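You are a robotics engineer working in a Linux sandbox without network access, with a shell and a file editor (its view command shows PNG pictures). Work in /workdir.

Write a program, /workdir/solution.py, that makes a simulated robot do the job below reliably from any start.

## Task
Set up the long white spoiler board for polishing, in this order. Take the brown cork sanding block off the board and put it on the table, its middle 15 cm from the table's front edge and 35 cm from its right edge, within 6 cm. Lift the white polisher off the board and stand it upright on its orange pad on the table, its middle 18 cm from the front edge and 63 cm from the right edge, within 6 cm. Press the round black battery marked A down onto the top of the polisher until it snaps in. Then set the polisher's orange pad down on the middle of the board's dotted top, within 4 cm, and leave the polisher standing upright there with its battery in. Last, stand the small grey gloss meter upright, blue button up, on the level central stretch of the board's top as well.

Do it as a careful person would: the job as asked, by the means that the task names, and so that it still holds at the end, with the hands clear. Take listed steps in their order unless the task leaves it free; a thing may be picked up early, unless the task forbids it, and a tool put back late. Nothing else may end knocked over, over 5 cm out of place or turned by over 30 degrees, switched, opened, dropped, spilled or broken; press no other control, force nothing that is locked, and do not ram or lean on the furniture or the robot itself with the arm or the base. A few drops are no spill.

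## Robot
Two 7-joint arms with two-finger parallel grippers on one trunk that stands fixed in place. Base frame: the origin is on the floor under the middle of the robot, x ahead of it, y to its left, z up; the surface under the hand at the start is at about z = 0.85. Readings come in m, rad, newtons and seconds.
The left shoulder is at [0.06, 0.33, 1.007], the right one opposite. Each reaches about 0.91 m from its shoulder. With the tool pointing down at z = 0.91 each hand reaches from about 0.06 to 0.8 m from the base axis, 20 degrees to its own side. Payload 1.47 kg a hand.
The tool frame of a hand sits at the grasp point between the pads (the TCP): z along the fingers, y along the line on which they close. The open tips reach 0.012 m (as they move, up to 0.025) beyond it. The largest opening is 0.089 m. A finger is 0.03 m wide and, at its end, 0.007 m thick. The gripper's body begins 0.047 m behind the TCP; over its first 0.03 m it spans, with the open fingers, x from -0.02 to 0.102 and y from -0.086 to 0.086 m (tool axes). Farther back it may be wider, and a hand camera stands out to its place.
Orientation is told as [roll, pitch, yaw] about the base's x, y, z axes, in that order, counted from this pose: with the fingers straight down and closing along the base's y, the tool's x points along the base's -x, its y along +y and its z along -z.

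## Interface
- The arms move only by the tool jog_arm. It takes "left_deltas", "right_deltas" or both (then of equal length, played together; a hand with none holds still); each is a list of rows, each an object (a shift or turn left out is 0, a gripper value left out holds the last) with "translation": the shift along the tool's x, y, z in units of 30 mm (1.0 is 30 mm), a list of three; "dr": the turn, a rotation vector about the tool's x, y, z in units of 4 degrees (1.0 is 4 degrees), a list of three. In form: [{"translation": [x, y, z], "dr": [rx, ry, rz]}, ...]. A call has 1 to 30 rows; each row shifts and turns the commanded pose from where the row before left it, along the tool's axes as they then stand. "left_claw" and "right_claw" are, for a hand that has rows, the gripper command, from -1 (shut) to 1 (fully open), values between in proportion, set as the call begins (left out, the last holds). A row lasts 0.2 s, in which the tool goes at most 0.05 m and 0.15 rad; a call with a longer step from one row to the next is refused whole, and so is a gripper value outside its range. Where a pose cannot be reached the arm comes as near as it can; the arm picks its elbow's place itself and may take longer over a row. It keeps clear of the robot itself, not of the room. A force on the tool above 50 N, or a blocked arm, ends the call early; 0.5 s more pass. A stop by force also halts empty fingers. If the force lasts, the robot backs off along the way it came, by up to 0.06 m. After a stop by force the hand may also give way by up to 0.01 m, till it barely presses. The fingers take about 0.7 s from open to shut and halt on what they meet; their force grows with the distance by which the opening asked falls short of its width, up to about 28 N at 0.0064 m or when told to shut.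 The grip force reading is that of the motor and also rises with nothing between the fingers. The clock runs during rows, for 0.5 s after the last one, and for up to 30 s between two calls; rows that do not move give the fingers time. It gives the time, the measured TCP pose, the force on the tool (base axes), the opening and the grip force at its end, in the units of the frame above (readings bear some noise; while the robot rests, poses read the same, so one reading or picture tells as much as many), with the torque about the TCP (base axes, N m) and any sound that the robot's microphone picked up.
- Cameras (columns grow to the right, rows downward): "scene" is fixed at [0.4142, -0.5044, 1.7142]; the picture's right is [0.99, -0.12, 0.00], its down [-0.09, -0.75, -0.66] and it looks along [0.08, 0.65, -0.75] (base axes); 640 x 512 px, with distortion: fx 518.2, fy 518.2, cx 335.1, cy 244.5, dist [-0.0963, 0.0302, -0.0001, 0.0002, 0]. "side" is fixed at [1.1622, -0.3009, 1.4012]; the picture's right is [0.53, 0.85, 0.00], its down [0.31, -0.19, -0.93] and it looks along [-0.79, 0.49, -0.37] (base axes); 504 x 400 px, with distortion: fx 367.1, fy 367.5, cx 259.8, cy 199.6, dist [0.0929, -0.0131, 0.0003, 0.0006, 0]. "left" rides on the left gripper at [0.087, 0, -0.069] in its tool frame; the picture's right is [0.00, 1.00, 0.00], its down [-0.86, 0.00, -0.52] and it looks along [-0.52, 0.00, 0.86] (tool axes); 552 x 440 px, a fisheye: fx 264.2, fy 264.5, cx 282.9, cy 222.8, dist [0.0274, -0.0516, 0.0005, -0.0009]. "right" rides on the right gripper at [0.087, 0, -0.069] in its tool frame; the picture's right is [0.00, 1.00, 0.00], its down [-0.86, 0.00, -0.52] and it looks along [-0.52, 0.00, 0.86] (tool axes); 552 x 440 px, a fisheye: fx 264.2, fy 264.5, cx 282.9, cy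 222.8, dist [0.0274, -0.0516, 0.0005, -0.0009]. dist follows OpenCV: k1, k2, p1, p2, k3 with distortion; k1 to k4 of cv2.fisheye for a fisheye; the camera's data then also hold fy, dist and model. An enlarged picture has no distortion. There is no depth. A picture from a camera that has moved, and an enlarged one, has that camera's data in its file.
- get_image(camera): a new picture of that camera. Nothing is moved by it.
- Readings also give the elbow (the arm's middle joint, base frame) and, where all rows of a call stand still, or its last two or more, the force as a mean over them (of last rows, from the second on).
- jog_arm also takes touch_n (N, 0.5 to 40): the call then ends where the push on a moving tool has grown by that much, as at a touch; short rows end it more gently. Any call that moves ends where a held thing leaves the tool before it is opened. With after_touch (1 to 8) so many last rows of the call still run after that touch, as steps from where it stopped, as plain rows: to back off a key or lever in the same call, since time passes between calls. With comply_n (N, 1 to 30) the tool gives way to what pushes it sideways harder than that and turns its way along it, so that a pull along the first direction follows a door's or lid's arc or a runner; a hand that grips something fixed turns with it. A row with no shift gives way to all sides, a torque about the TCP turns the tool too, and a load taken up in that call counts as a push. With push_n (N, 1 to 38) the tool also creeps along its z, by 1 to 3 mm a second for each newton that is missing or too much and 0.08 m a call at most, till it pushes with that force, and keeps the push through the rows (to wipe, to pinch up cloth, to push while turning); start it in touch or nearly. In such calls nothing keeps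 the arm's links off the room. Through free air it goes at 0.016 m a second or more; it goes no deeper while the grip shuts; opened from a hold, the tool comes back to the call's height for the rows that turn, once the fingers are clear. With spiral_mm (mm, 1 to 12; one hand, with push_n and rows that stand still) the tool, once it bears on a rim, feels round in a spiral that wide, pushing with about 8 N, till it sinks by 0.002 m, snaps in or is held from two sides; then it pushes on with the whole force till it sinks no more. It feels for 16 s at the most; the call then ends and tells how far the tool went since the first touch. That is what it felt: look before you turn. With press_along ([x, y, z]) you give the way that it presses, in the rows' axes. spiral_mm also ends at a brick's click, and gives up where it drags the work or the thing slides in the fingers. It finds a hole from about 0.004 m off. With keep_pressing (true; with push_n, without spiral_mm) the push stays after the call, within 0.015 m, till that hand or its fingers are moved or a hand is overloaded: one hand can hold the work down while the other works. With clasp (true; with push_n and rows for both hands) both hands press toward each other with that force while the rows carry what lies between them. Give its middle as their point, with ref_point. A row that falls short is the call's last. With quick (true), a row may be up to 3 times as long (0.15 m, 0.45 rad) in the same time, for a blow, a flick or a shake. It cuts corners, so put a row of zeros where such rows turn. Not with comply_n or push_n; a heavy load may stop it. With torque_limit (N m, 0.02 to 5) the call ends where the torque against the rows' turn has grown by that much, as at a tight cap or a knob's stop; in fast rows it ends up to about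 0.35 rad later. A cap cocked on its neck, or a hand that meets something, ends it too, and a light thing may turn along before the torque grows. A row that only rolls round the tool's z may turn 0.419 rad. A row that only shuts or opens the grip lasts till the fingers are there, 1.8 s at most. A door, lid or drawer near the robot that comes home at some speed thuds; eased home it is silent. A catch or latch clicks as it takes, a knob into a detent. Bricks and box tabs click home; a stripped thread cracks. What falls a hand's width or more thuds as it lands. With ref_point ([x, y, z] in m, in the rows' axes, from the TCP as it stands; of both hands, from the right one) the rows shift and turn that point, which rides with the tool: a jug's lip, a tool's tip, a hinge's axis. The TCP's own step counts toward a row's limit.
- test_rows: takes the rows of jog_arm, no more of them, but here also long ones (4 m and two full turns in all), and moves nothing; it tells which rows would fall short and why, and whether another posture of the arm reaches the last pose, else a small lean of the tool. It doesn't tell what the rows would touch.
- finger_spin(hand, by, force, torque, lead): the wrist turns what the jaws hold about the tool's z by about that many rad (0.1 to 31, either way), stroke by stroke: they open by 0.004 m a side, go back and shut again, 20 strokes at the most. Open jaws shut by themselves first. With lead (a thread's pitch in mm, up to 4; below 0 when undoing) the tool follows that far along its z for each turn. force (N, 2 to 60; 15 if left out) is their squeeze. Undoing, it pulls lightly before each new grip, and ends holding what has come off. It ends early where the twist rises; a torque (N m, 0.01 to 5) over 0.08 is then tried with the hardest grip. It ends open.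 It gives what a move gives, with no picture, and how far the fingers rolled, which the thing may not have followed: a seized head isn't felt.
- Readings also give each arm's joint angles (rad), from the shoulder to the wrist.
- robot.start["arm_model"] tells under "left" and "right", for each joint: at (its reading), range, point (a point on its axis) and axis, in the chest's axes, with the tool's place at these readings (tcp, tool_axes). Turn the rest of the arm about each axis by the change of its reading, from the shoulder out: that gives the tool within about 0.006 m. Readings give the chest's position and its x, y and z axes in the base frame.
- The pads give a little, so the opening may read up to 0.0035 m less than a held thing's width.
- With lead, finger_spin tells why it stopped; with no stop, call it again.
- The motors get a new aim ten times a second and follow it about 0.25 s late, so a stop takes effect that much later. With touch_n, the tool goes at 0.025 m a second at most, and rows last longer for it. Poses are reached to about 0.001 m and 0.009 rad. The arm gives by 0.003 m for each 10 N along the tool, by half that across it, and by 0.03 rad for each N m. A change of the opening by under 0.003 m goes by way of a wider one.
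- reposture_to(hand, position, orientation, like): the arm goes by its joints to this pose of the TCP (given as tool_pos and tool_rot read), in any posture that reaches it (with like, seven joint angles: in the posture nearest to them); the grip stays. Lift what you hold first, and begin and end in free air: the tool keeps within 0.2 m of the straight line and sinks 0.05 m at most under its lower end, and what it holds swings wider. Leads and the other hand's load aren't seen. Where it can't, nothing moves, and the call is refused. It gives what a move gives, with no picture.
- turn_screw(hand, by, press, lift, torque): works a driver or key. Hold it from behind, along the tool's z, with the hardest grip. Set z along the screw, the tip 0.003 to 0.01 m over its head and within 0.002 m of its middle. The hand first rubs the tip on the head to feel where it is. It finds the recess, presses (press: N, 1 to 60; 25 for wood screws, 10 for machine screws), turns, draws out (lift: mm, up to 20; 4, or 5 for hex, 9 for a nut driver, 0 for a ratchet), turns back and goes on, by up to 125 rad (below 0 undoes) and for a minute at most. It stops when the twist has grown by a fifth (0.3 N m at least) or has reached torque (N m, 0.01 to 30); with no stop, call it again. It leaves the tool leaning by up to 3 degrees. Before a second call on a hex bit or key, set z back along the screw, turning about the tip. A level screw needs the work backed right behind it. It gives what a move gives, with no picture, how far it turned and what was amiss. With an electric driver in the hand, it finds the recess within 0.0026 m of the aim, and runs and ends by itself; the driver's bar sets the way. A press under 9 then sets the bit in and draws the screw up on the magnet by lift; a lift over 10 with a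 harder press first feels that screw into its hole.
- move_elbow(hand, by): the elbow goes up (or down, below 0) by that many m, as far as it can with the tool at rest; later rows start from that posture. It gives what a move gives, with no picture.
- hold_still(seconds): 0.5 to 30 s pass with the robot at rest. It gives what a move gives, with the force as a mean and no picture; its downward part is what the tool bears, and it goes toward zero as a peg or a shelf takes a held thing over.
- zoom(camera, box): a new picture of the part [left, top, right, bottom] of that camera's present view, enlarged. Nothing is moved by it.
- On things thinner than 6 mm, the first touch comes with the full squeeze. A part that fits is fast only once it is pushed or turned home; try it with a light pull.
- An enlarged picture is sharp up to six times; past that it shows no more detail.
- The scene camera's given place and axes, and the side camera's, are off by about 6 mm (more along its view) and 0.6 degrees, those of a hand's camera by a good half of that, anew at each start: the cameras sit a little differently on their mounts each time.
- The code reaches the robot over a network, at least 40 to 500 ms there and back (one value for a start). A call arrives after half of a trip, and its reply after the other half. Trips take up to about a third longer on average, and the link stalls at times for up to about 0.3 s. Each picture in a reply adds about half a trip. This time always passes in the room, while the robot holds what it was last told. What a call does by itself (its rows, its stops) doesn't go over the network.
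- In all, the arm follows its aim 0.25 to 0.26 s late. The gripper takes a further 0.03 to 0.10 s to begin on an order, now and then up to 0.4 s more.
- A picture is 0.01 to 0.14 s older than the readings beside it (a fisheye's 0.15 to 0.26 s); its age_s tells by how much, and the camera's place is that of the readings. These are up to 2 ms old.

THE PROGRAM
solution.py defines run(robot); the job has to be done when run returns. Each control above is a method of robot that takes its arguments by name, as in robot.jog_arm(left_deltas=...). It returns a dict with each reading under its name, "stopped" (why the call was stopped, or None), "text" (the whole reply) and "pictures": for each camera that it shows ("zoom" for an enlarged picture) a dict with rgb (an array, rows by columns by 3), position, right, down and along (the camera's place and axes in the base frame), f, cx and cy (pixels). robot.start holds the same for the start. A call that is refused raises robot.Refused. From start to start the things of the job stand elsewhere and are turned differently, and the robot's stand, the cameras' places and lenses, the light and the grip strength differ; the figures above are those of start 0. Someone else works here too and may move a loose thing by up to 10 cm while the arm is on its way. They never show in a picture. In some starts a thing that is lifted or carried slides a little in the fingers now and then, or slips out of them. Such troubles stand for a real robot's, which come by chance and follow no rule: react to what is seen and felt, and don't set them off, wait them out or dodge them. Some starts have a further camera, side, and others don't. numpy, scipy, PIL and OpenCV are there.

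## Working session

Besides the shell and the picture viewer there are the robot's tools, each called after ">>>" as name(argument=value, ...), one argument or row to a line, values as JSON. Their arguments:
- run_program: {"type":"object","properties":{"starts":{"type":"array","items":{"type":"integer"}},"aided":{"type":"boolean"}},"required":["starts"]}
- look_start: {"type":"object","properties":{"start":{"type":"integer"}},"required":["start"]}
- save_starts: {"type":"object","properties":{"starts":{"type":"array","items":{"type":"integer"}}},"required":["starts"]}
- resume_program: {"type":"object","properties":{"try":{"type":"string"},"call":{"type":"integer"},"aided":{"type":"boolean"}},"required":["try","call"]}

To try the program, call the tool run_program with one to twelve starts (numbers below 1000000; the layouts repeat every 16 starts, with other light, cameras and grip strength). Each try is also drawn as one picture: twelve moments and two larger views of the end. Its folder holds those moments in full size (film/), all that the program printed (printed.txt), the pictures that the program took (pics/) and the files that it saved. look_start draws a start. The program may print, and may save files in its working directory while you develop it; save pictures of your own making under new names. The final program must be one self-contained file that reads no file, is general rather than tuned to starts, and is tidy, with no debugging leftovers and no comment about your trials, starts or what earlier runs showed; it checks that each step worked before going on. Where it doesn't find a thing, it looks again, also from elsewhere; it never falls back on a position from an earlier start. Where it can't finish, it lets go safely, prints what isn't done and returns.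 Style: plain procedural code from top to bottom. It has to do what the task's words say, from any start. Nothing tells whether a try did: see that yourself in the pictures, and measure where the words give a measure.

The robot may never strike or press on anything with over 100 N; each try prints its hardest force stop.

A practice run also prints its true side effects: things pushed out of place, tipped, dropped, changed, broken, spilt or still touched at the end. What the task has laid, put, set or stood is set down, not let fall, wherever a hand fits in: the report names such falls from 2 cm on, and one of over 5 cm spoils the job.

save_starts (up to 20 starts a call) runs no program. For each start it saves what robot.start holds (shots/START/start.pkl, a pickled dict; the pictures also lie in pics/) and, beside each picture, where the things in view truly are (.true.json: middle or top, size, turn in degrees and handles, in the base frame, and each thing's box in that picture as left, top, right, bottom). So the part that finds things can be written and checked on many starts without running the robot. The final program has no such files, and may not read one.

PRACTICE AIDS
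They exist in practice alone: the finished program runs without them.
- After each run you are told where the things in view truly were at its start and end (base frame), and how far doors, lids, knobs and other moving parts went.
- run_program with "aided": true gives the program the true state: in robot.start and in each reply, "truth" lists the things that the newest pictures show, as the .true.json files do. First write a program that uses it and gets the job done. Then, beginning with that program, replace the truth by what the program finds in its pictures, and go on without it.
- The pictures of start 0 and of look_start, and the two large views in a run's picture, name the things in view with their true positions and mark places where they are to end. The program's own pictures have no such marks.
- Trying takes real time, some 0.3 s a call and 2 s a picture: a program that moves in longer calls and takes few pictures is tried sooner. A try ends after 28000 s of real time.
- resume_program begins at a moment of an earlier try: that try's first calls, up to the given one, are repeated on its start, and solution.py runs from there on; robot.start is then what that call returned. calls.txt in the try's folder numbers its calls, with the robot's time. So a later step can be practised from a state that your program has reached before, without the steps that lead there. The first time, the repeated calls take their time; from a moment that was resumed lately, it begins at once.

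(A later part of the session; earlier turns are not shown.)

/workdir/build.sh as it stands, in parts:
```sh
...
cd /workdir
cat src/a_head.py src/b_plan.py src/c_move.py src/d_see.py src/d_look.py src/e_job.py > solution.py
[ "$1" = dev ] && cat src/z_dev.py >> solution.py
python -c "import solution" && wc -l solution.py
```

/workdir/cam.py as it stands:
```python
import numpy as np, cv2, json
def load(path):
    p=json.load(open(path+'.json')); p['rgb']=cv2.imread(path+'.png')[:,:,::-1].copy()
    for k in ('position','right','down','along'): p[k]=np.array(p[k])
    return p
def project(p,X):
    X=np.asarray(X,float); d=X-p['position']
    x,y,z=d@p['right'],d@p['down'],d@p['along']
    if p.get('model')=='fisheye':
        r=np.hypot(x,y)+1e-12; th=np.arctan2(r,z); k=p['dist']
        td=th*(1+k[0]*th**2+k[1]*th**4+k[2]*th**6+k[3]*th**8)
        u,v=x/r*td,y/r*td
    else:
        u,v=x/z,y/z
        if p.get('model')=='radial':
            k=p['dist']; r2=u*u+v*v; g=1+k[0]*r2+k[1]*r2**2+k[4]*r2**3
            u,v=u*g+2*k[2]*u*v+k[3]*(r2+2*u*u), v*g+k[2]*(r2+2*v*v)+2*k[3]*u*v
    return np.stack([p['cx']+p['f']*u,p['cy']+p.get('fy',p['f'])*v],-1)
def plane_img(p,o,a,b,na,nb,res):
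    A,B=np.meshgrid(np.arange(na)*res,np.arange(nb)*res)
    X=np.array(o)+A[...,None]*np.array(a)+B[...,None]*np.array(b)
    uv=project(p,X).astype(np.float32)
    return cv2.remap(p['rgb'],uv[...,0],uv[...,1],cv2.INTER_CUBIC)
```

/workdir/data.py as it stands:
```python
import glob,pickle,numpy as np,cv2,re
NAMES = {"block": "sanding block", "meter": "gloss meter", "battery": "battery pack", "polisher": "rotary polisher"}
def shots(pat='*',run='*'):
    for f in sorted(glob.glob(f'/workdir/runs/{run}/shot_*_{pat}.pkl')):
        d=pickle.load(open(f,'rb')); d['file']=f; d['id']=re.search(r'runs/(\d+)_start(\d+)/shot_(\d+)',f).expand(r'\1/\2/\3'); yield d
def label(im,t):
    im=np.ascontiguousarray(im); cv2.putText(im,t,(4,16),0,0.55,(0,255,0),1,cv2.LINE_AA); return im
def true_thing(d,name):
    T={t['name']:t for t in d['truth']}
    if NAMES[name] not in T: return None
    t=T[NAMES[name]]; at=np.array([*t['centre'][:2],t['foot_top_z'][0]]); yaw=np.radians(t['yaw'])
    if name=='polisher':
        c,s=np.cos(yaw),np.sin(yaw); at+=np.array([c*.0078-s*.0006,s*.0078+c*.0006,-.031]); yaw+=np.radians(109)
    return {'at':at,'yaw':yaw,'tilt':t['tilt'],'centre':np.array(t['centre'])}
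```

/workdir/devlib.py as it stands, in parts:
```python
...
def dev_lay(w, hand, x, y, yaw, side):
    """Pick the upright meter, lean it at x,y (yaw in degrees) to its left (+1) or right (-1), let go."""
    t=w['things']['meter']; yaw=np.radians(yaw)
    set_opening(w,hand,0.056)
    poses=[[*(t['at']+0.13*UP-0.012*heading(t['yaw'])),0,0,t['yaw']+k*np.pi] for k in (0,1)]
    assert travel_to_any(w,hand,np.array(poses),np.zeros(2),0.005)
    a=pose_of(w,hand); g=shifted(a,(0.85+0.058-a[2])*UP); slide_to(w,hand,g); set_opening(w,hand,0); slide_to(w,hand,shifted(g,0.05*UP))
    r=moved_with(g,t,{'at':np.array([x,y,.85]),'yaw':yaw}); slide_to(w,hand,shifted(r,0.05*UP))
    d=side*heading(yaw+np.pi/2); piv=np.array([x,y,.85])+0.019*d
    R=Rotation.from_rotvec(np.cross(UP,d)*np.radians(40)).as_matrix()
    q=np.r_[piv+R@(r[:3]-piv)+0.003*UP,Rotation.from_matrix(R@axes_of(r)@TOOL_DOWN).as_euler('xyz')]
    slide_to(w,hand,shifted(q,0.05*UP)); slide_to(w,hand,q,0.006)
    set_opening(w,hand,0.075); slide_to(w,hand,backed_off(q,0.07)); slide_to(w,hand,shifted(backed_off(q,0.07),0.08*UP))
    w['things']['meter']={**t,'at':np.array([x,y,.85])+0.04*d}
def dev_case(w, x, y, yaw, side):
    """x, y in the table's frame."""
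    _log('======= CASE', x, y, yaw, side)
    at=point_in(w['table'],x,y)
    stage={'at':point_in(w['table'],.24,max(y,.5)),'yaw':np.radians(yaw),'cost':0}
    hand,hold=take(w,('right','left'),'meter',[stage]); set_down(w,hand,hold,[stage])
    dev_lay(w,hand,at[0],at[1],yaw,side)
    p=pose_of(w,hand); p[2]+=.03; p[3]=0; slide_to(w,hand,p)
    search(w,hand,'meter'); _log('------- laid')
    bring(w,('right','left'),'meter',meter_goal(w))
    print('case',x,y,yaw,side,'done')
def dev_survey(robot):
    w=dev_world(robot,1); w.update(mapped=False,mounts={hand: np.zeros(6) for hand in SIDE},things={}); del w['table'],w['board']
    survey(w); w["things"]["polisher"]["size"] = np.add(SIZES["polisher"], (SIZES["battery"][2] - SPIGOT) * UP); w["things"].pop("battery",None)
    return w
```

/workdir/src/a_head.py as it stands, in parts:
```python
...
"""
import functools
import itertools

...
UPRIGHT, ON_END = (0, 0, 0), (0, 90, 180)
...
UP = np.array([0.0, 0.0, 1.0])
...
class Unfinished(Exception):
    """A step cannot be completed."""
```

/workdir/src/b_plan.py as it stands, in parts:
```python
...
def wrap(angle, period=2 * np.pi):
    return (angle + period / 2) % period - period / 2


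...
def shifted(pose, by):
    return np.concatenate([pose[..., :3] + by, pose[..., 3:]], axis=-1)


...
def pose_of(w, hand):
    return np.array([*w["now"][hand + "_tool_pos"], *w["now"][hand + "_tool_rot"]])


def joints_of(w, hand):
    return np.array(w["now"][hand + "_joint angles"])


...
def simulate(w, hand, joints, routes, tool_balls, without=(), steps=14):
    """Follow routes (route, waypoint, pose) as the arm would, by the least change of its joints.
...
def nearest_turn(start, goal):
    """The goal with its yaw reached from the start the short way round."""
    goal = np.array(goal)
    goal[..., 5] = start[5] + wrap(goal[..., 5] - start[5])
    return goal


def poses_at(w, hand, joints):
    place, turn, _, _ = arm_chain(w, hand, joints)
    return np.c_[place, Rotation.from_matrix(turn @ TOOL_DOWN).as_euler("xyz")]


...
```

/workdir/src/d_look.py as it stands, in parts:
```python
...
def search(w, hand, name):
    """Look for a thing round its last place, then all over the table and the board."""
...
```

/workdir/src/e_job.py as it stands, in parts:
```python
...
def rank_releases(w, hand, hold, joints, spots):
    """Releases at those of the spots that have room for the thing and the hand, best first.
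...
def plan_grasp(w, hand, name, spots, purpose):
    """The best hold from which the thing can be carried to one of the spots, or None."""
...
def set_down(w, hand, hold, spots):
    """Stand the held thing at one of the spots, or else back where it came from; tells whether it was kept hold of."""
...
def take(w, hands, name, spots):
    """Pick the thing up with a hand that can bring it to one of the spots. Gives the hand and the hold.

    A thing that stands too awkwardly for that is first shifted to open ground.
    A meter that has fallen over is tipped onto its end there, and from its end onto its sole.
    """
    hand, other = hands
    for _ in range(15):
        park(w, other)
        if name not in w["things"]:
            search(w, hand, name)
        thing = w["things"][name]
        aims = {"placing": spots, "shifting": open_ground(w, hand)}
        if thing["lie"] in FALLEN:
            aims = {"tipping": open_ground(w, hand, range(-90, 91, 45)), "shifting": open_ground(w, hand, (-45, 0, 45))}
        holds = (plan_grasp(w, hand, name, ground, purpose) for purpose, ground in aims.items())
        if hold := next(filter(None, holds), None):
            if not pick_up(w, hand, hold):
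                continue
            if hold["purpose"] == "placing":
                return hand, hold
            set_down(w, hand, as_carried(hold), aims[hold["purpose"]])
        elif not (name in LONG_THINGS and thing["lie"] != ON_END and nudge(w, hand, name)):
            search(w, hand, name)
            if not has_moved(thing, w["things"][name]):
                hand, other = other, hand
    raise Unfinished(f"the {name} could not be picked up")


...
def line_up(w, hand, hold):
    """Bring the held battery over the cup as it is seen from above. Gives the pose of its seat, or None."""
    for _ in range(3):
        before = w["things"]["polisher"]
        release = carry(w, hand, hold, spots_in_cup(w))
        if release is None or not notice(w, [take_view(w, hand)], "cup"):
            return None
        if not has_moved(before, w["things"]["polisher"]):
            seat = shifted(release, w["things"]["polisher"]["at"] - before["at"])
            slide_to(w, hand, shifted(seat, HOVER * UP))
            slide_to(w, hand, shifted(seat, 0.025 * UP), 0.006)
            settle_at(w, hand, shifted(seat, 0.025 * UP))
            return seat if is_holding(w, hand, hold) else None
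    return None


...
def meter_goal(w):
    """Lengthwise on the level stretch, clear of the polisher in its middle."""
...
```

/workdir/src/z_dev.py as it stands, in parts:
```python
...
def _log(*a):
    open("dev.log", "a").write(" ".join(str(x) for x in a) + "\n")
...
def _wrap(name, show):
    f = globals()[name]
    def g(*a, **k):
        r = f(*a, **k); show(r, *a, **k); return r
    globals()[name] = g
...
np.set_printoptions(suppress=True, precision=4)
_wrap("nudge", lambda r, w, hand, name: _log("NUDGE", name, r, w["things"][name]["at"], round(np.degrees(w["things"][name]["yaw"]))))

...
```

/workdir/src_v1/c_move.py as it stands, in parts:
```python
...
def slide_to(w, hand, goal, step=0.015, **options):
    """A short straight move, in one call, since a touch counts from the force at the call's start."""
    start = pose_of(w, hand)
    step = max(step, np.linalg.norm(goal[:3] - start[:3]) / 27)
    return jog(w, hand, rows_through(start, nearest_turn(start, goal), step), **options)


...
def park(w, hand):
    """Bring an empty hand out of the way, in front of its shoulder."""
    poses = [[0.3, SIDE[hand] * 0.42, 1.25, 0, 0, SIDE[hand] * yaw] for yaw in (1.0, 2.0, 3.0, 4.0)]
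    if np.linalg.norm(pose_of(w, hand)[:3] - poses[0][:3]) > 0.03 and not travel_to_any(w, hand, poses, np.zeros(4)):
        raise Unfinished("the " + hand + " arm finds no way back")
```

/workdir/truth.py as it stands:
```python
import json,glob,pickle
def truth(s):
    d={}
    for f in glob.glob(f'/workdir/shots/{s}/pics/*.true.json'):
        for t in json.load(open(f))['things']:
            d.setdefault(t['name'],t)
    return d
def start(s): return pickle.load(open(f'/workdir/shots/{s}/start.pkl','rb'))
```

```bash
cd /workdir && grep -n "50 N\|above\|blocked\|overload" runs/033_start1009/dev.log | cut -c1-200 | head; grep -c "" runs/033_start1009/calls.txt; grep -v "s jog_arm$\|s get_image$\|s hold_still$" runs/033_start1009/calls.txt | head; head -c 600 runs/033_start1009/printed.txt; tail -3 runs/026_start1013/calls.txt; cat > resume.py <<'E'
exec(open('/workdir/devlib.py').read(),globals())
w=dev_survey(robot)
dev_case(w,.275,.34,86,1)
search(w,'right','block')
dev_case(w,.27,.52,92,-1)
dev_case(w,.22,.55,-165,1)
E
python dv.py 033/1009/1 033/1009/2 033/1009/3
```

```text
485
case 1 done
The meter is not in the fingers; looking for it again.
The meter is not in the fingers; looking for it again.
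case 0.265 0.52 92 -1 done
The meter is not in the fingers; looking for it again.
case 0.22 0.55 -165 1 done
157 415.7 s get_image
158 434.5 s jog_arm
159 441.9 s jog_arm
```

>>> resume_program(
  try="026_start1013",
  call=159,
  aided=true,
)

```text
start 1013: the program ran to its end; ended at 1582 s after 412 calls; force stops 0; side effects: none; picture: runs/034_start1013/film.png
truly, at the start (base frame, m): sanding block middle [0.709, 0.199, 0.975], turned -32.0 degrees; front table strip top [0.39, 0.43, 0.85], turned -90.0 degrees; rotary polisher middle [0.68, 0.011, 1.077], turned -121.0 degrees; spoiler top top [0.705, 0.19, 0.96], turned -90.0 degrees; gloss meter middle [0.563, -0.245, 0.883], turned -44.0 degrees; battery pack middle [0.42, 0.27, 0.865], turned -90.0 degrees; polisher switch middle [0.71, -0.016, 1.078], slid to -0.0 (shut 0.0, open 0.01)
truly, at the end (base frame, m): sanding block middle [0.414, -0.202, 0.865], turned -90.0 degrees; front table strip top [0.39, 0.43, 0.85], turned -90.0 degrees; rotary polisher middle [0.705, 0.205, 1.076], turned -103.0 degrees; spoiler top top [0.705, 0.19, 0.96], turned -90.0 degrees; gloss meter middle [0.692, 0.019, 0.993], turned 90.0 degrees; read button middle [0.692, 0.047, 1.029], slid to -0.0 (shut 0.0, open 0.003); polisher switch middle [0.742, 0.189, 1.078], slid to -0.0 (shut 0.0, open 0.01); battery pack middle [0.702, 0.198, 1.172], turned -91.0 degrees; speed dial middle [0.739, 0.214, 1.078], turned to 50.0 degrees (shut 0.0, open 100.0); yellow backing plate middle [0.704, 0.197, 0.985], turned to 1.4 degrees (shut 0.0, open 360.0); orange polishing pad middle [0.704, 0.197, 0.969], turned -73.0 degrees
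truly, parts that move: polisher switch slides from 0 (shut) to 10 (open) mm: -0 at the start, -0 to -0 on the way, -0 at the end; read button slides from 0 (shut) to 3 (open) mm: -0 at the start, -0 to -0 on the way, -0 at the end; speed dial turns from 0 (shut) to 100 (open) degrees: 50 at the start, 50 to 50 on the way, 50 at the end; yellow backing plate turns from 0 (shut) to 360 (open) degrees: 0 at the start, 0 to 1.4 on the way, 1.4 at the end
The meter is not in the fingers; looking for it again.
case 0.275 0.34 86 1 done
case 0.27 0.52 92 -1 done
The meter is not in the fingers; looking for it again.
case 0.22 0.55 -165 1 done
```

```bash
cd /workdir && cut -c1-130 runs/034_start1013/dev.log | grep -v "   locate\|^view" | sed -n '/CASE/,$p' | head -110
```

```text
======= CASE 0.275 0.34 86 1
plan right meter placing [ 0.7    0.03   1.016  0.     0.733 -1.896]
  notice meter True  [0.7016 0.0345 0.96  ] 70 err [-0.4 -1.5  0. ] 0.4 tilt 0
  jog {'touch_n': 6.2} stopped in row 23 (right hand): the force on the tool change None [ 0.4999 -0.0583  0.9072] [0.1, 0.8, -3.7
  notice meter True  [ 0.5001 -0.0528  0.85  ] 86 err [ 0.1 -1.8 -0. ] 0.0 tilt 0
  jog {} stopped in row 1 (right hand): the held thing left the tool; None [ 0.5003 -0.0648  0.9567] [0.1, 0.2, 0.3] 0.0002
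  notice meter True  [ 0.4997 -0.0511  0.85  ] 85 err [-0.3 -1.1 -0. ] -0.9 tilt 0
------- laid
plan right meter placing [ 0.499 -0.058  0.906  0.    -0.733 -4.798]
  notice meter True  [ 0.5003 -0.0514  0.85  ] 86 err [ 0.3 -1.4 -0. ] -0.3 tilt 0
  DOUBT meter
  notice meter True  [ 0.5005 -0.0512  0.85  ] 86 err [ 0.5 -1.2 -0. ] -0.3 tilt 0
  jog {} stopped in row 9 (right hand): the held thing left the tool; None [ 0.5755 -0.029   1.0605] [-0.4, 1.3, -0.9] 0.0001
NOTRAVEL right [ 0.7    0.031  1.065  0.003 -0.731  1.221] stopped in row 9 (right hand): the held thing left the tool; the comman
  notice meter True  [ 0.5251 -0.0421  0.85  ] 83 err [ 0.1 -1.1 -0. ] 0.2 tilt 0
plan right meter placing [ 0.525 -0.047  0.906  0.     0.524 -1.689]
  notice meter True  [ 0.5247 -0.042   0.85  ] 83 err [-0.3 -1.  -0. ] 0.0 tilt 0
  jog {'touch_n': 6.2} stopped in row 23 (right hand): the force on the tool change None [0.7001 0.032  1.0159] [0.1, 0.1, -0.6] 0
  notice meter True  [0.7024 0.037  0.96  ] 70 err [ 0.4 -1.   0. ] -0.0 tilt 0
  notice block True  [ 0.4147 -0.2036  0.85  ] 90 err [ 0.7 -1.6 -0. ] 0.2 tilt 0
======= CASE 0.27 0.52 92 -1
plan right meter placing [ 0.7    0.031  1.016  0.     0.733 -1.92 ]
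  notice meter True  [0.702  0.0368 0.96  ] 70 err [ 0.  -1.2  0. ] 0.0 tilt 0
  jog {'touch_n': 6.2} stopped in row 23 (right hand): the force on the tool change None [ 0.503  -0.0395  0.9058] [0.6, -0.3, -2.
  notice meter True  [ 0.5037 -0.0332  0.85  ] 92 err [-0.3 -1.2  0. ] 0.4 tilt 0
  jog {} stopped in row 1 (right hand): the held thing left the tool; None [ 0.5035 -0.0456  0.9575] [-0.5, -0.5, -0.2] 0.0
  notice meter True  [ 0.5021 -0.0353  0.85  ] 92 err [ 0.1 -1.3 -0. ] 0.3 tilt 0
------- laid
plan right meter placing [ 0.502 -0.04   0.906  0.     0.524 -1.532]
  notice meter True  [ 0.5023 -0.0355  0.85  ] 92 err [ 0.3 -1.5 -0. ] 0.4 tilt 0
  jog {'touch_n': 6.2} stopped in row 23 (right hand): the force on the tool change None [0.7022 0.0331 1.0163] [-0.4, -0.6, -1.1]
  notice meter True  [0.7044 0.0386 0.96  ] 70 err [ 0.4 -1.4  0. ] 0.0 tilt 0
======= CASE 0.22 0.55 -165 1
NOPLAN right meter placing None
plan right meter shifting [ 0.702  0.032  1.016  0.     0.733 -1.919]
  notice meter True  [0.7042 0.0383 0.96  ] 70 err [ 0.2 -1.7  0. ] -0.2 tilt 0
  jog {'touch_n': 6.2} stopped in row 23 (right hand): the force on the tool change None [ 0.4609 -0.0376  0.9049] [0.9, -0.2, -3.
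  notice meter True  [ 0.461  -0.0305  0.85  ] 90 err [-0.  -1.5 -0. ] 0.4 tilt 0
plan right meter placing [ 0.461 -0.03   0.902  0.     0.    -4.706]
  notice meter True  [ 0.4618 -0.029   0.85  ] 91 err [ 0.8  0.  -0. ] 0.5 tilt 0
  jog {'touch_n': 6.2} stopped in row 23 (right hand): the force on the tool change None [ 0.5033 -0.0011  0.9021] [0.5, -0.1, -2.
  notice meter True  [ 0.5021 -0.002   0.85  ] -165 err [ 0.1 -0.  -0. ] 0.1 tilt 0
  jog {} stopped in row 12 (right hand): the held thing left the tool None [ 0.5029 -0.0356  0.9594] [-0.1, 0.0, -0.2] 0.0002
  notice meter True (90, 0, 0) [0.4634 0.0649 0.85  ] 195 err [ 0.4 -0.1 -0. ] -0.5 tilt 90
------- laid
NOPLAN right meter tipping None
plan right meter shifting [ 0.483  0.07   0.88   0.     0.262 -2.888]
  notice meter True (90, 0, 0) [0.4627 0.0646 0.85  ] 195 err [-0.3 -0.4 -0. ] 0.1 tilt 90
  jog {'touch_n': 6.2} stopped in row 24 (right hand): the force on the tool change None [ 0.4489 -0.0163  0.8774] [0.5, 0.5, -2.3
  notice meter True (90, 0, 0) [ 0.4631 -0.0313  0.85  ] 315 err [ 0.1 -1.3 -0. ] -0.4 tilt 90
plan right meter tipping [ 0.449 -0.017  0.88   0.     0.785 -3.935]
  notice meter True (90, 0, 0) [ 0.4625 -0.03    0.85  ] 314 err [-0.5 -0.  -0. ] -0.6 tilt 90
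  jog {'touch_n': 6.2} stopped in row 22 (right hand): the force on the tool change None [ 0.4693 -0.0384  0.9291] [0.0, -0.9, -1.
  notice meter True (0, 90, 180) [ 0.4396 -0.0101  0.85  ] 50 err [-0.4 -0.1 -0. ] 4.7 tilt 90
plan right meter tipping [ 0.443 -0.006  0.95   0.    -0.611 -5.416]
  notice meter True (0, 90, 180) [ 0.4408 -0.0105  0.85  ] 45 err [ 0.8 -0.5 -0. ] -0.1 tilt 90
  jog {'touch_n': 6.2} stopped in row 22 (right hand): the force on the tool change None [ 0.4326 -0.0034  0.8815] [0.8, -0.7, -2.
  notice meter True  [ 0.464 -0.034  0.85 ] 315 err [-0.  0. -0.] 0.2 tilt 0
plan right meter placing [ 0.459 -0.029  0.906  0.     0.733 -3.924]
  notice meter True  [ 0.4642 -0.034   0.85  ] 315 err [ 0.2 -0.  -0. ] 0.0 tilt 0
  jog {} stopped in row 5 (right hand): the held thing left the tool; None [ 0.4615 -0.0294  0.9546] [-0.9, -0.8, -1.0] 0.0
NOTRAVEL right [ 0.461 -0.03   0.954 -0.002  0.73   2.358] stopped in row 5 (right hand): the held thing left the tool; the comman
  notice meter True  [ 0.4632 -0.0339  0.85  ] 314 err [ 0.2  0.1 -0. ] 0.2 tilt 0
plan right meter placing [ 0.459 -0.029  0.906  0.     0.733 -3.942]
  notice meter True  [ 0.4635 -0.034   0.85  ] 314 err [ 0.5  0.  -0. ] -0.0 tilt 0
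  jog {'touch_n': 6.2} stopped in row 23 (right hand): the force on the tool change None [ 0.459  -0.0291  0.9051] [-0.5, -0.9, -3
  notice meter True  [ 0.4639 -0.0339  0.85  ] 314 err [-0.1  0.1 -0. ] 0.2 tilt 0
plan right meter placing [ 0.459 -0.029  0.906  0.     0.733 -3.942]
  notice meter True  [ 0.4638 -0.034   0.85  ] 314 err [-0.2 -0.  -0. ] 0.2 tilt 0
  jog {'touch_n': 6.2} stopped in row 21 (right hand): the force on the tool change None [ 0.4581 -0.0292  0.9054] [0.2, 0.6, -3.1
  notice meter True  [ 0.4638 -0.0344  0.85  ] 314 err [-0.2  0.6 -0. ] -0.1 tilt 0
plan right meter placing [ 0.459 -0.03   0.906  0.     0.733 -3.947]
  notice meter True  [ 0.4634 -0.0346  0.85  ] 314 err [-0.6  0.4 -0. ] -0.1 tilt 0
  jog {'touch_n': 6.2} stopped in row 23 (right hand): the force on the tool change None [0.6925 0.0111 1.0159] [-0.8, 0.0, -0.5] 
  notice meter True  [0.6926 0.0172 0.96  ] 91 err [ 0.6 -1.8  0. ] 0.8 tilt 0
```

```bash
cd /workdir && grep "^view" runs/034_start1013/dev.log | tail -14 | cut -c1-110; cat > t25.py <<'E'
from cover import *
fs=sorted(glob.glob('runs/034_start1013/view_*'))
for f in fs[-12:]:
    d=pickle.load(open(f,'rb'))
    if d['tag']!='close_in-pick_up' or d['now']['right_tool_pos'][2]>.91: continue
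    w={k:d[k] for k in('board','table','things','mounts','now')}; w.update(mapped=True,arms=st['arm_model'],held=None)
    q=joints_of(w,'right'); m=w['things']['meter']; spots=dv.meter_goal(w)['spots']
    h=dv.plan_grasp(w,'right','meter',spots,'placing')
    print(f[-32:],'actual',q,'planned',h['posture'])
    h['grasp']=pose_of(w,'right'); w['things']={k:v for k,v in w['things'].items() if k!='meter'}
    for name,q0 in(('act',q),('plan',h['posture'])):
        p0=poses_at(w,'right',q0[None])[0]
        tr=simulate(w,'right',q0,np.stack([p0,nearest_turn(p0,shifted(h['grasp'],.05*UP))])[None],None,steps=5)[0][0,-1]
        r=dv.rank_releases(w,'right',h,tr,spots); print('  ',name,tr,len(r),[(round(x[0],2),x[2][[0,1,5]],x[3]) for x in r[:2]])
E
python t25.py
```

```text
view 52 close_in-pick_up right t=1388 [ 0.461 -0.03   0.904 -0.002  0.73   2.358]
view 53 find-is_lost right t=1407 [ 0.443 -0.012  1.028 -0.004  0.733  2.356]
view 54 arrive-close_in right t=1426 [ 0.439 -0.011  0.981 -0.003  0.735  2.341]
view 55 close_in-pick_up right t=1440 [ 0.444 -0.015  0.929 -0.003  0.728  2.33 ]
view 56 close_in-pick_up right t=1444 [ 0.458 -0.029  0.905 -0.005  0.737  2.339]
view 57 find-set_down right t=1466 [ 0.441 -0.011  0.982 -0.005  0.738  2.342]
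view 58 arrive-close_in right t=1483 [ 0.44  -0.01   0.98   0.006  0.73   2.349]
view 59 close_in-pick_up right t=1495 [ 0.447 -0.014  0.927  0.006  0.73   2.349]
view 60 close_in-pick_up right t=1499 [ 0.458 -0.029  0.905 -0.004  0.735  2.336]
view 61 find-set_down right t=1521 [ 0.439 -0.01   0.981 -0.005  0.737  2.335]
view 62 arrive-close_in right t=1539 [ 0.441 -0.01   0.98  -0.005  0.737  2.335]
view 63 close_in-pick_up right t=1550 [ 0.445 -0.015  0.928 -0.002  0.729  2.336]
view 64 close_in-pick_up right t=1555 [ 0.458 -0.03   0.906  0.002  0.731  2.337]
view 65 find-set_down right t=1582 [ 0.693 -0.016  1.09   0.004  0.733 -1.566]
13/view_056_close_in-pick_up.pkl actual [-1.628 -0.309  2.512  2.026 -0.642  1.065  2.073] planned [ 1.026  0.182 -0.022  1.893 -0.726  1.346  2.078]
   act [-1.607 -0.225  2.503  1.974 -0.653  1.181  2.019] 0 []
   plan [ 0.992  0.187 -0.049  1.961 -0.762  1.252  2.091] 6 [(np.float64(-0.09), array([0.701, 0.03 , 4.364]), array([ 0.108,  0.589,  0.41 ,  1.251,  0.401,  0.855, -1.019])), (np.float64(0.03), array([0.701, 0.01 , 4.364]), array([ 0.118,  0.55 ,  0.339,  1.289,  0.481,  0.876, -1.085]))]
13/view_060_close_in-pick_up.pkl actual [-1.604 -0.312  2.484  2.028 -0.628  1.061  2.066] planned [ 1.025  0.18  -0.023  1.895 -0.728  1.344  2.076]
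   act [-1.58  -0.229  2.474  1.974 -0.642  1.18   2.014] 0 []
   plan [ 0.992  0.187 -0.049  1.961 -0.759  1.254  2.091] 6 [(np.float64(-0.09), array([0.702, 0.029, 4.358]), array([ 0.112,  0.587,  0.405,  1.252,  0.399,  0.852, -1.013])), (np.float64(0.02), array([0.702, 0.009, 4.358]), array([ 0.122,  0.548,  0.334,  1.29 ,  0.479,  0.872, -1.079]))]
13/view_064_close_in-pick_up.pkl actual [-1.611 -0.312  2.489  2.023 -0.623  1.066  2.061] planned [ 1.024  0.18  -0.022  1.894 -0.727  1.346  2.079]
   act [-1.588 -0.23   2.48   1.969 -0.636  1.185  2.007] 1 [(np.float64(1.46), array([0.692, 0.01 , 4.712]), array([-2.755, -0.728,  2.947,  0.926,  0.856,  1.36 , -1.446]))]
   plan [ 0.989  0.188 -0.049  1.956 -0.752  1.258  2.084] 6 [(np.float64(-0.1), array([0.701, 0.03 , 4.363]), array([ 0.12 ,  0.585,  0.396,  1.251,  0.398,  0.854, -1.012])), (np.float64(0.02), array([0.701, 0.01 , 4.363]), array([ 0.13 ,  0.545,  0.325,  1.289,  0.478,  0.874, -1.078]))]
```

```bash
cd /workdir && python - <<'E'
import glob,pickle,numpy as np,collections
np.set_printoptions(precision=2,suppress=True,linewidth=160)
R=collections.defaultdict(list); A=[]
for f in sorted(glob.glob('runs/0[123]*/view_*.pkl')):
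    if int(f.split('/')[1][:3])<17: continue
    d=pickle.load(open(f,'rb')); n=d.get('now')
    if not n: continue
    q=np.array(n[d['hand']+'_joint angles']); A.append(q)
    if abs(q[2])>1.9 or q[0]<-1: R[f.split('/')[1]].append((f.split('view_')[1][:3],d['hand'][0],q[:3]))
A=np.array(A); print(len(A),np.percentile(A,[0,1,5,50,95,99,100],axis=0))
for k,v in R.items(): print(k,len(v),v[0],v[-1])
E
grep -n "reposture" -r src exp t*.py | head -5
```

```text
1091 [[-2.63 -1.15 -2.49  0.69 -1.93 -0.14 -2.96]
 [-1.65 -0.76 -1.31  0.76 -1.84  0.29 -2.88]
 [-0.32 -0.47 -0.98  1.16 -1.73  0.62 -2.73]
 [ 0.59 -0.02 -0.21  1.85 -0.14  1.19 -0.72]
 [ 1.38  0.64  0.85  2.57  0.89  2.01  1.98]
 [ 2.18  0.76  2.53  2.67  1.12  2.03  2.2 ]
 [ 2.82  0.98  2.88  2.73  1.22  2.28  3.03]]
020_start405 1 ('025', 'r', array([-1.29,  0.68,  2.42])) ('025', 'r', array([-1.29,  0.68,  2.42]))
020_start410 1 ('025', 'r', array([-1.37,  0.63,  2.41])) ('025', 'r', array([-1.37,  0.63,  2.41]))
023_start416 1 ('029', 'r', array([-1.15,  0.75,  2.43])) ('029', 'r', array([-1.15,  0.75,  2.43]))
023_start421 1 ('025', 'r', array([-1.39,  0.64,  2.42])) ('025', 'r', array([-1.39,  0.64,  2.42]))
032_start1009 5 ('019', 'r', array([ 2.31, -0.43, -2.21])) ('046', 'r', array([ 2.23, -0.46, -2.11]))
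034_start1013 31 ('001', 'r', array([-1.65,  0.51,  2.46])) ('065', 'r', array([-2.63, -0.78,  2.53]))
```

```bash
cd /workdir && python - <<'E'
def sub(f,a,b,n=1):
    s=open(f).read(); assert s.count(a)>=1,(f,a); assert n==0 or s.count(a)==n,(f,a,s.count(a)); open(f,'w').write(s.replace(a,b))
sub('src/c_move.py','''        raise Unfinished("the " + hand + " arm finds no way back")
''','''        raise Unfinished("the " + hand + " arm finds no way back")


def untwist(w, hand):
    """Where the shoulder has drifted near its joints' ends, change to the twin posture with the same elbow."""
    if abs(joints_of(w, hand)[2]) > 1.9:
        park(w, hand)
        joints, pose = joints_of(w, hand), pose_of(w, hand).tolist()
        twin = [wrap(joints[0] + np.pi), -joints[1], wrap(joints[2] + np.pi), *joints[3:]]
        if abs(twin[2]) < abs(joints[2]):
            with contextlib.suppress(w["robot"].Refused):
                w["now"] = w["robot"].reposture_to(hand=hand, position=pose[:3], orientation=pose[3:], like=twin)
''')
sub('src/a_head.py','import functools\n','import contextlib\nimport functools\n')
sub('src/e_job.py','''        park(w, other)
        if name not in w["things"]:
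''','''        park(w, other)
        untwist(w, hand)
        if name not in w["things"]:
''')
sub('src/z_dev.py','''_wrap("nudge",''','''_wrap("park", lambda r, w, hand: abs(joints_of(w, hand)[2]) > 1.9 and _log("TWISTED", hand, joints_of(w, hand)))
_wrap("untwist", lambda r, w, hand: "repost" in w["now"].get("text", "") or _log("   locate untwist", hand, joints_of(w, hand), pose_of(w, hand).round(3)))
_wrap("nudge",''')
s=open('devlib.py').read()
s=s.replace("""    hand,hold=take(w,('right','left'),'meter',[stage]); set_down(w,hand,hold,[stage])
    dev_lay(w,hand,at[0],at[1],yaw,side)
    p=pose_of(w,hand); p[2]+=.03; p[3]=0; slide_to(w,hand,p)
    search(w,hand,'meter'); _log('------- laid')
""","""    for _ in range(3):
        hand='right'
        if w['things']['meter']['at'][2]>.9 or abs(wrap(w['things']['meter']['yaw']-stage['yaw']))>.5:
            hand,hold=take(w,('right','left'),'meter',[stage])
            if not set_down(w,hand,hold,[stage]): continue
        dev_lay(w,hand,at[0],at[1],yaw,side)
        p=pose_of(w,hand); p[2]+=.03; p[3]=0; slide_to(w,hand,p)
        search(w,hand,'meter')
        if w['things']['meter']['lie']!=UPRIGHT: break
    _log('------- laid')
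""")
s=s.replace("slide_to(w,hand,shifted(g,0.05*UP))\n","slide_to(w,hand,shifted(g,0.012*UP),.005)\n").replace("slide_to(w,hand,shifted(r,0.05*UP))","slide_to(w,hand,shifted(r,0.012*UP))").replace("slide_to(w,hand,shifted(q,0.05*UP)); ","slide_to(w,hand,shifted(q,0.01*UP)); ")
open('devlib.py','w').write(s)
E
cat > resume.py <<'E'
exec(open('/workdir/devlib.py').read(),globals())
w=dev_survey(robot)
dev_case(w,.275,.34,86,1)
search(w,'right','block')
dev_case(w,.27,.52,92,-1)
E
./build.sh dev
```

```text
1369 solution.py
```

>>> resume_program(
  try="026_start1013",
  call=159,
  aided=true,
)

```text
start 1013: the program ran to its end; ended at 1122 s after 234 calls; force stops 9, the hardest at 72 N; side effects: none; picture: runs/035_start1013/film.png
truly, at the start (base frame, m): sanding block middle [0.709, 0.199, 0.975], turned -32.0 degrees; front table strip top [0.39, 0.43, 0.85], turned -90.0 degrees; rotary polisher middle [0.68, 0.011, 1.077], turned -121.0 degrees; spoiler top top [0.705, 0.19, 0.96], turned -90.0 degrees; gloss meter middle [0.563, -0.245, 0.883], turned -44.0 degrees; battery pack middle [0.42, 0.27, 0.865], turned -90.0 degrees; polisher switch middle [0.71, -0.016, 1.078], slid to -0.0 (shut 0.0, open 0.01)
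truly, at the end (base frame, m): sanding block middle [0.414, -0.202, 0.865], turned -90.0 degrees; front table strip top [0.39, 0.43, 0.85], turned -90.0 degrees; rotary polisher middle [0.705, 0.205, 1.076], turned -103.0 degrees; spoiler top top [0.705, 0.19, 0.96], turned -90.0 degrees; gloss meter middle [0.704, 0.038, 0.993], turned 70.0 degrees; read button middle [0.713, 0.064, 1.029], slid to -0.0 (shut 0.0, open 0.003); polisher switch middle [0.742, 0.189, 1.078], slid to -0.0 (shut 0.0, open 0.01); battery pack middle [0.702, 0.198, 1.172], turned -91.0 degrees; speed dial middle [0.739, 0.214, 1.078], turned to 50.0 degrees (shut 0.0, open 100.0); yellow backing plate middle [0.704, 0.197, 0.985], turned to 1.4 degrees (shut 0.0, open 360.0); orange polishing pad middle [0.704, 0.197, 0.969], turned -73.0 degrees
truly, parts that move: polisher switch slides from 0 (shut) to 10 (open) mm: -0 at the start, -0 to -0 on the way, -0 at the end; speed dial turns from 0 (shut) to 100 (open) degrees: 50 at the start, 50 to 50 on the way, 50 at the end; read button slides from 0 (shut) to 3 (open) mm: -0 at the start, -0 to -0 on the way, -0 at the end; yellow backing plate turns from 0 (shut) to 360 (open) degrees: 1.4 at the start, 1.4 to 1.4 on the way, 1.4 at the end
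case 0.275 0.34 86 1 done
case 0.27 0.52 92 -1 done
```

```bash
cd /workdir && cut -c1-130 runs/035_start1013/dev.log | grep -v "   locate [mb]\|^view" | sed -n '/CASE/,$p' | head -110
```

```text
======= CASE 0.275 0.34 86 1
TWISTED right [-2.019  0.84   2.601  1.625 -0.503  2.213  0.286]
   locate untwist right [ 1.047 -0.808 -0.536  1.632 -0.473  2.187  0.229] [ 0.3   -0.419  1.25   0.002  0.002 -3.002]
plan right meter placing [ 0.7    0.029  1.016  0.     0.733 -1.91 ]
  notice meter True  [0.7025 0.0347 0.96  ] 71 err [ 0.5 -1.3  0. ] 0.6 tilt 0
  jog {'touch_n': 6.2} stopped in row 18 (right hand): the force on the tool change None [ 0.5022 -0.0601  0.9184] [1.0, -1.1, -2.
  notice meter True  [ 0.5035 -0.0527  0.85  ] 86 err [ 0.5 -0.7 -0. ] 0.1 tilt 0
  notice meter True (-90, 0, 0) [ 0.5068 -0.2107  0.85  ] 86 err [ 0.8  0.3 -0. ] 0.5 tilt 90
------- laid
   locate untwist right [ 1.524 -0.316 -0.991  1.628 -0.264  1.686 -2.615] [ 0.464 -0.209  1.161  0.001  0.    -0.003]
plan right meter tipping [ 0.505 -0.231  0.88   0.     0.611 -1.649]
  notice meter True (-90, 0, 0) [ 0.5068 -0.2111  0.85  ] 85 err [ 0.8 -0.1 -0. ] 0.5 tilt 90
  jog {'touch_n': 6.2} stopped in row 22 (right hand): the force on the tool change None [ 0.4549 -0.0248  0.9285] [-0.5, 0.4, -2.
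  notice meter True (0, 90, 180) [ 0.4626 -0.0323  0.85  ] 41 err [ 0.6 -0.3 -0. ] -3.7 tilt 90
   locate untwist right [ 1.827  0.34  -0.824  1.868 -0.693  1.367 -1.082] [ 0.433 -0.002  0.996  0.002 -0.958 -0.796]
plan right meter tipping [ 0.459 -0.036  0.95   0.    -0.611  0.72 ]
  notice meter True (0, 90, 180) [ 0.4615 -0.0328  0.85  ] 44 err [-0.5 -0.8 -0. ] -0.8 tilt 90
  jog {'touch_n': 6.2} stopped in row 22 (right hand): the force on the tool change None [ 0.4326 -0.0034  0.8892] [0.2, -0.4, -2.
  notice meter True  [ 0.4615 -0.0333  0.85  ] 315 err [-0.5 -0.3 -0. ] -0.4 tilt 0
   locate untwist right [ 1.098  0.33   0.082  1.84  -0.887  1.522  2.285] [ 0.408  0.02   0.957 -0.003  0.965  2.347]
plan right meter placing [ 0.457 -0.029  0.906  0.     0.733 -3.933]
  notice meter True  [ 0.4616 -0.0337  0.85  ] 315 err [-0.4 -0.7 -0. ] -0.5 tilt 0
  jog {'touch_n': 6.2} stopped in row 20 (right hand): the force on the tool change None [0.6996 0.0307 1.0245] [0.2, -0.1, -2.1] 
  notice meter True  [0.703  0.0355 0.96  ] 70 err [ 1.  -1.5  0. ] 0.1 tilt 0
  notice block True  [ 0.4138 -0.2028  0.85  ] 270 err [-0.2 -0.8 -0. ] 0.1 tilt 0
======= CASE 0.27 0.52 92 -1
   locate untwist right [ 0.281 -0.401  0.059  1.873  0.031  1.667 -2.806] [ 0.381 -0.206  1.162  0.009  0.     0.004]
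plan right meter placing [ 0.701  0.029  1.016  0.     0.733 -1.917]
  notice meter True  [0.7029 0.0353 0.96  ] 70 err [ 0.9 -1.7  0. ] 0.4 tilt 0
  jog {'touch_n': 6.2} stopped in row 23 (right hand): the force on the tool change None [ 0.501  -0.0393  0.9061] [-0.3, 0.7, -3.
  notice meter True  [ 0.5017 -0.0319  0.85  ] 92 err [ 0.7 -0.9 -0. ] 0.2 tilt 0
  jog {} stopped in row 9 (right hand): the force on the tool passed  None [ 0.5478 -0.0382  0.9296] [-4.9, -1.5, -1.4] 0.0382
  jog {} stopped in row 5 (right hand): the force on the tool passed  None [ 0.5486 -0.0372  0.9343] [-6.2, -1.8, 2.0] 0.0382
  jog {} stopped in row 3 (right hand): the force on the tool passed  None [ 0.5476 -0.0333  0.9425] [-0.5, 0.0, 0.7] 0.0672
  notice meter True  [ 0.5225 -0.0244  0.85  ] 97 err [-0.5 -0.4 -0. ] -0.9 tilt 0
  jog {} stopped in row 9 (right hand): the force on the tool passed  None [ 0.5486 -0.0408  0.9277] [-2.7, -1.1, 1.0] 0.0381
  jog {} stopped in row 5 (right hand): the force on the tool passed  None [ 0.552  -0.0388  0.9348] [-1.9, 0.7, -3.3] 0.0381
  jog {} stopped in row 3 (right hand): the force on the tool passed  None [ 0.564  -0.0366  0.9491] [-3.4, -0.5, 8.8] 0.0742
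  notice meter True  [ 0.5236 -0.0225  0.85  ] 90 err [-0.4 -0.5 -0. ] -0.0 tilt 0
  jog {} stopped in row 9 (right hand): the force on the tool passed  None [ 0.5532 -0.0413  0.9327] [-1.6, -1.5, 1.4] 0.0381
  jog {} stopped in row 5 (right hand): the force on the tool passed  None [ 0.5574 -0.0385  0.94  ] [-4.5, -2.0, 4.0] 0.0381
  jog {} stopped in row 3 (right hand): the force on the tool passed  None [ 0.558  -0.0371  0.9446] [1.8, -0.5, 1.4] 0.0668
  notice meter True  [ 0.5346 -0.033   0.85  ] 98 err [-0.4  0.  -0. ] -0.2 tilt 0
------- laid
   locate untwist right [ 0.29   0.513  0.506  0.817 -0.25   1.864 -2.47 ] [ 0.541 -0.032  1.162 -0.002  0.005 -0.005]
plan right meter placing [ 0.535 -0.038  0.906  0.     0.524 -1.434]
  notice meter True  [ 0.5357 -0.0334  0.85  ] 98 err [ 0.7 -0.4 -0. ] -0.1 tilt 0
  jog {'touch_n': 6.2} stopped in row 24 (right hand): the force on the tool change None [0.7013 0.0312 1.0161] [0.2, 0.5, -2.2] 0
  notice meter True  [0.7047 0.0369 0.96  ] 70 err [ 0.7 -1.1  0. ] -0.0 tilt 0
```

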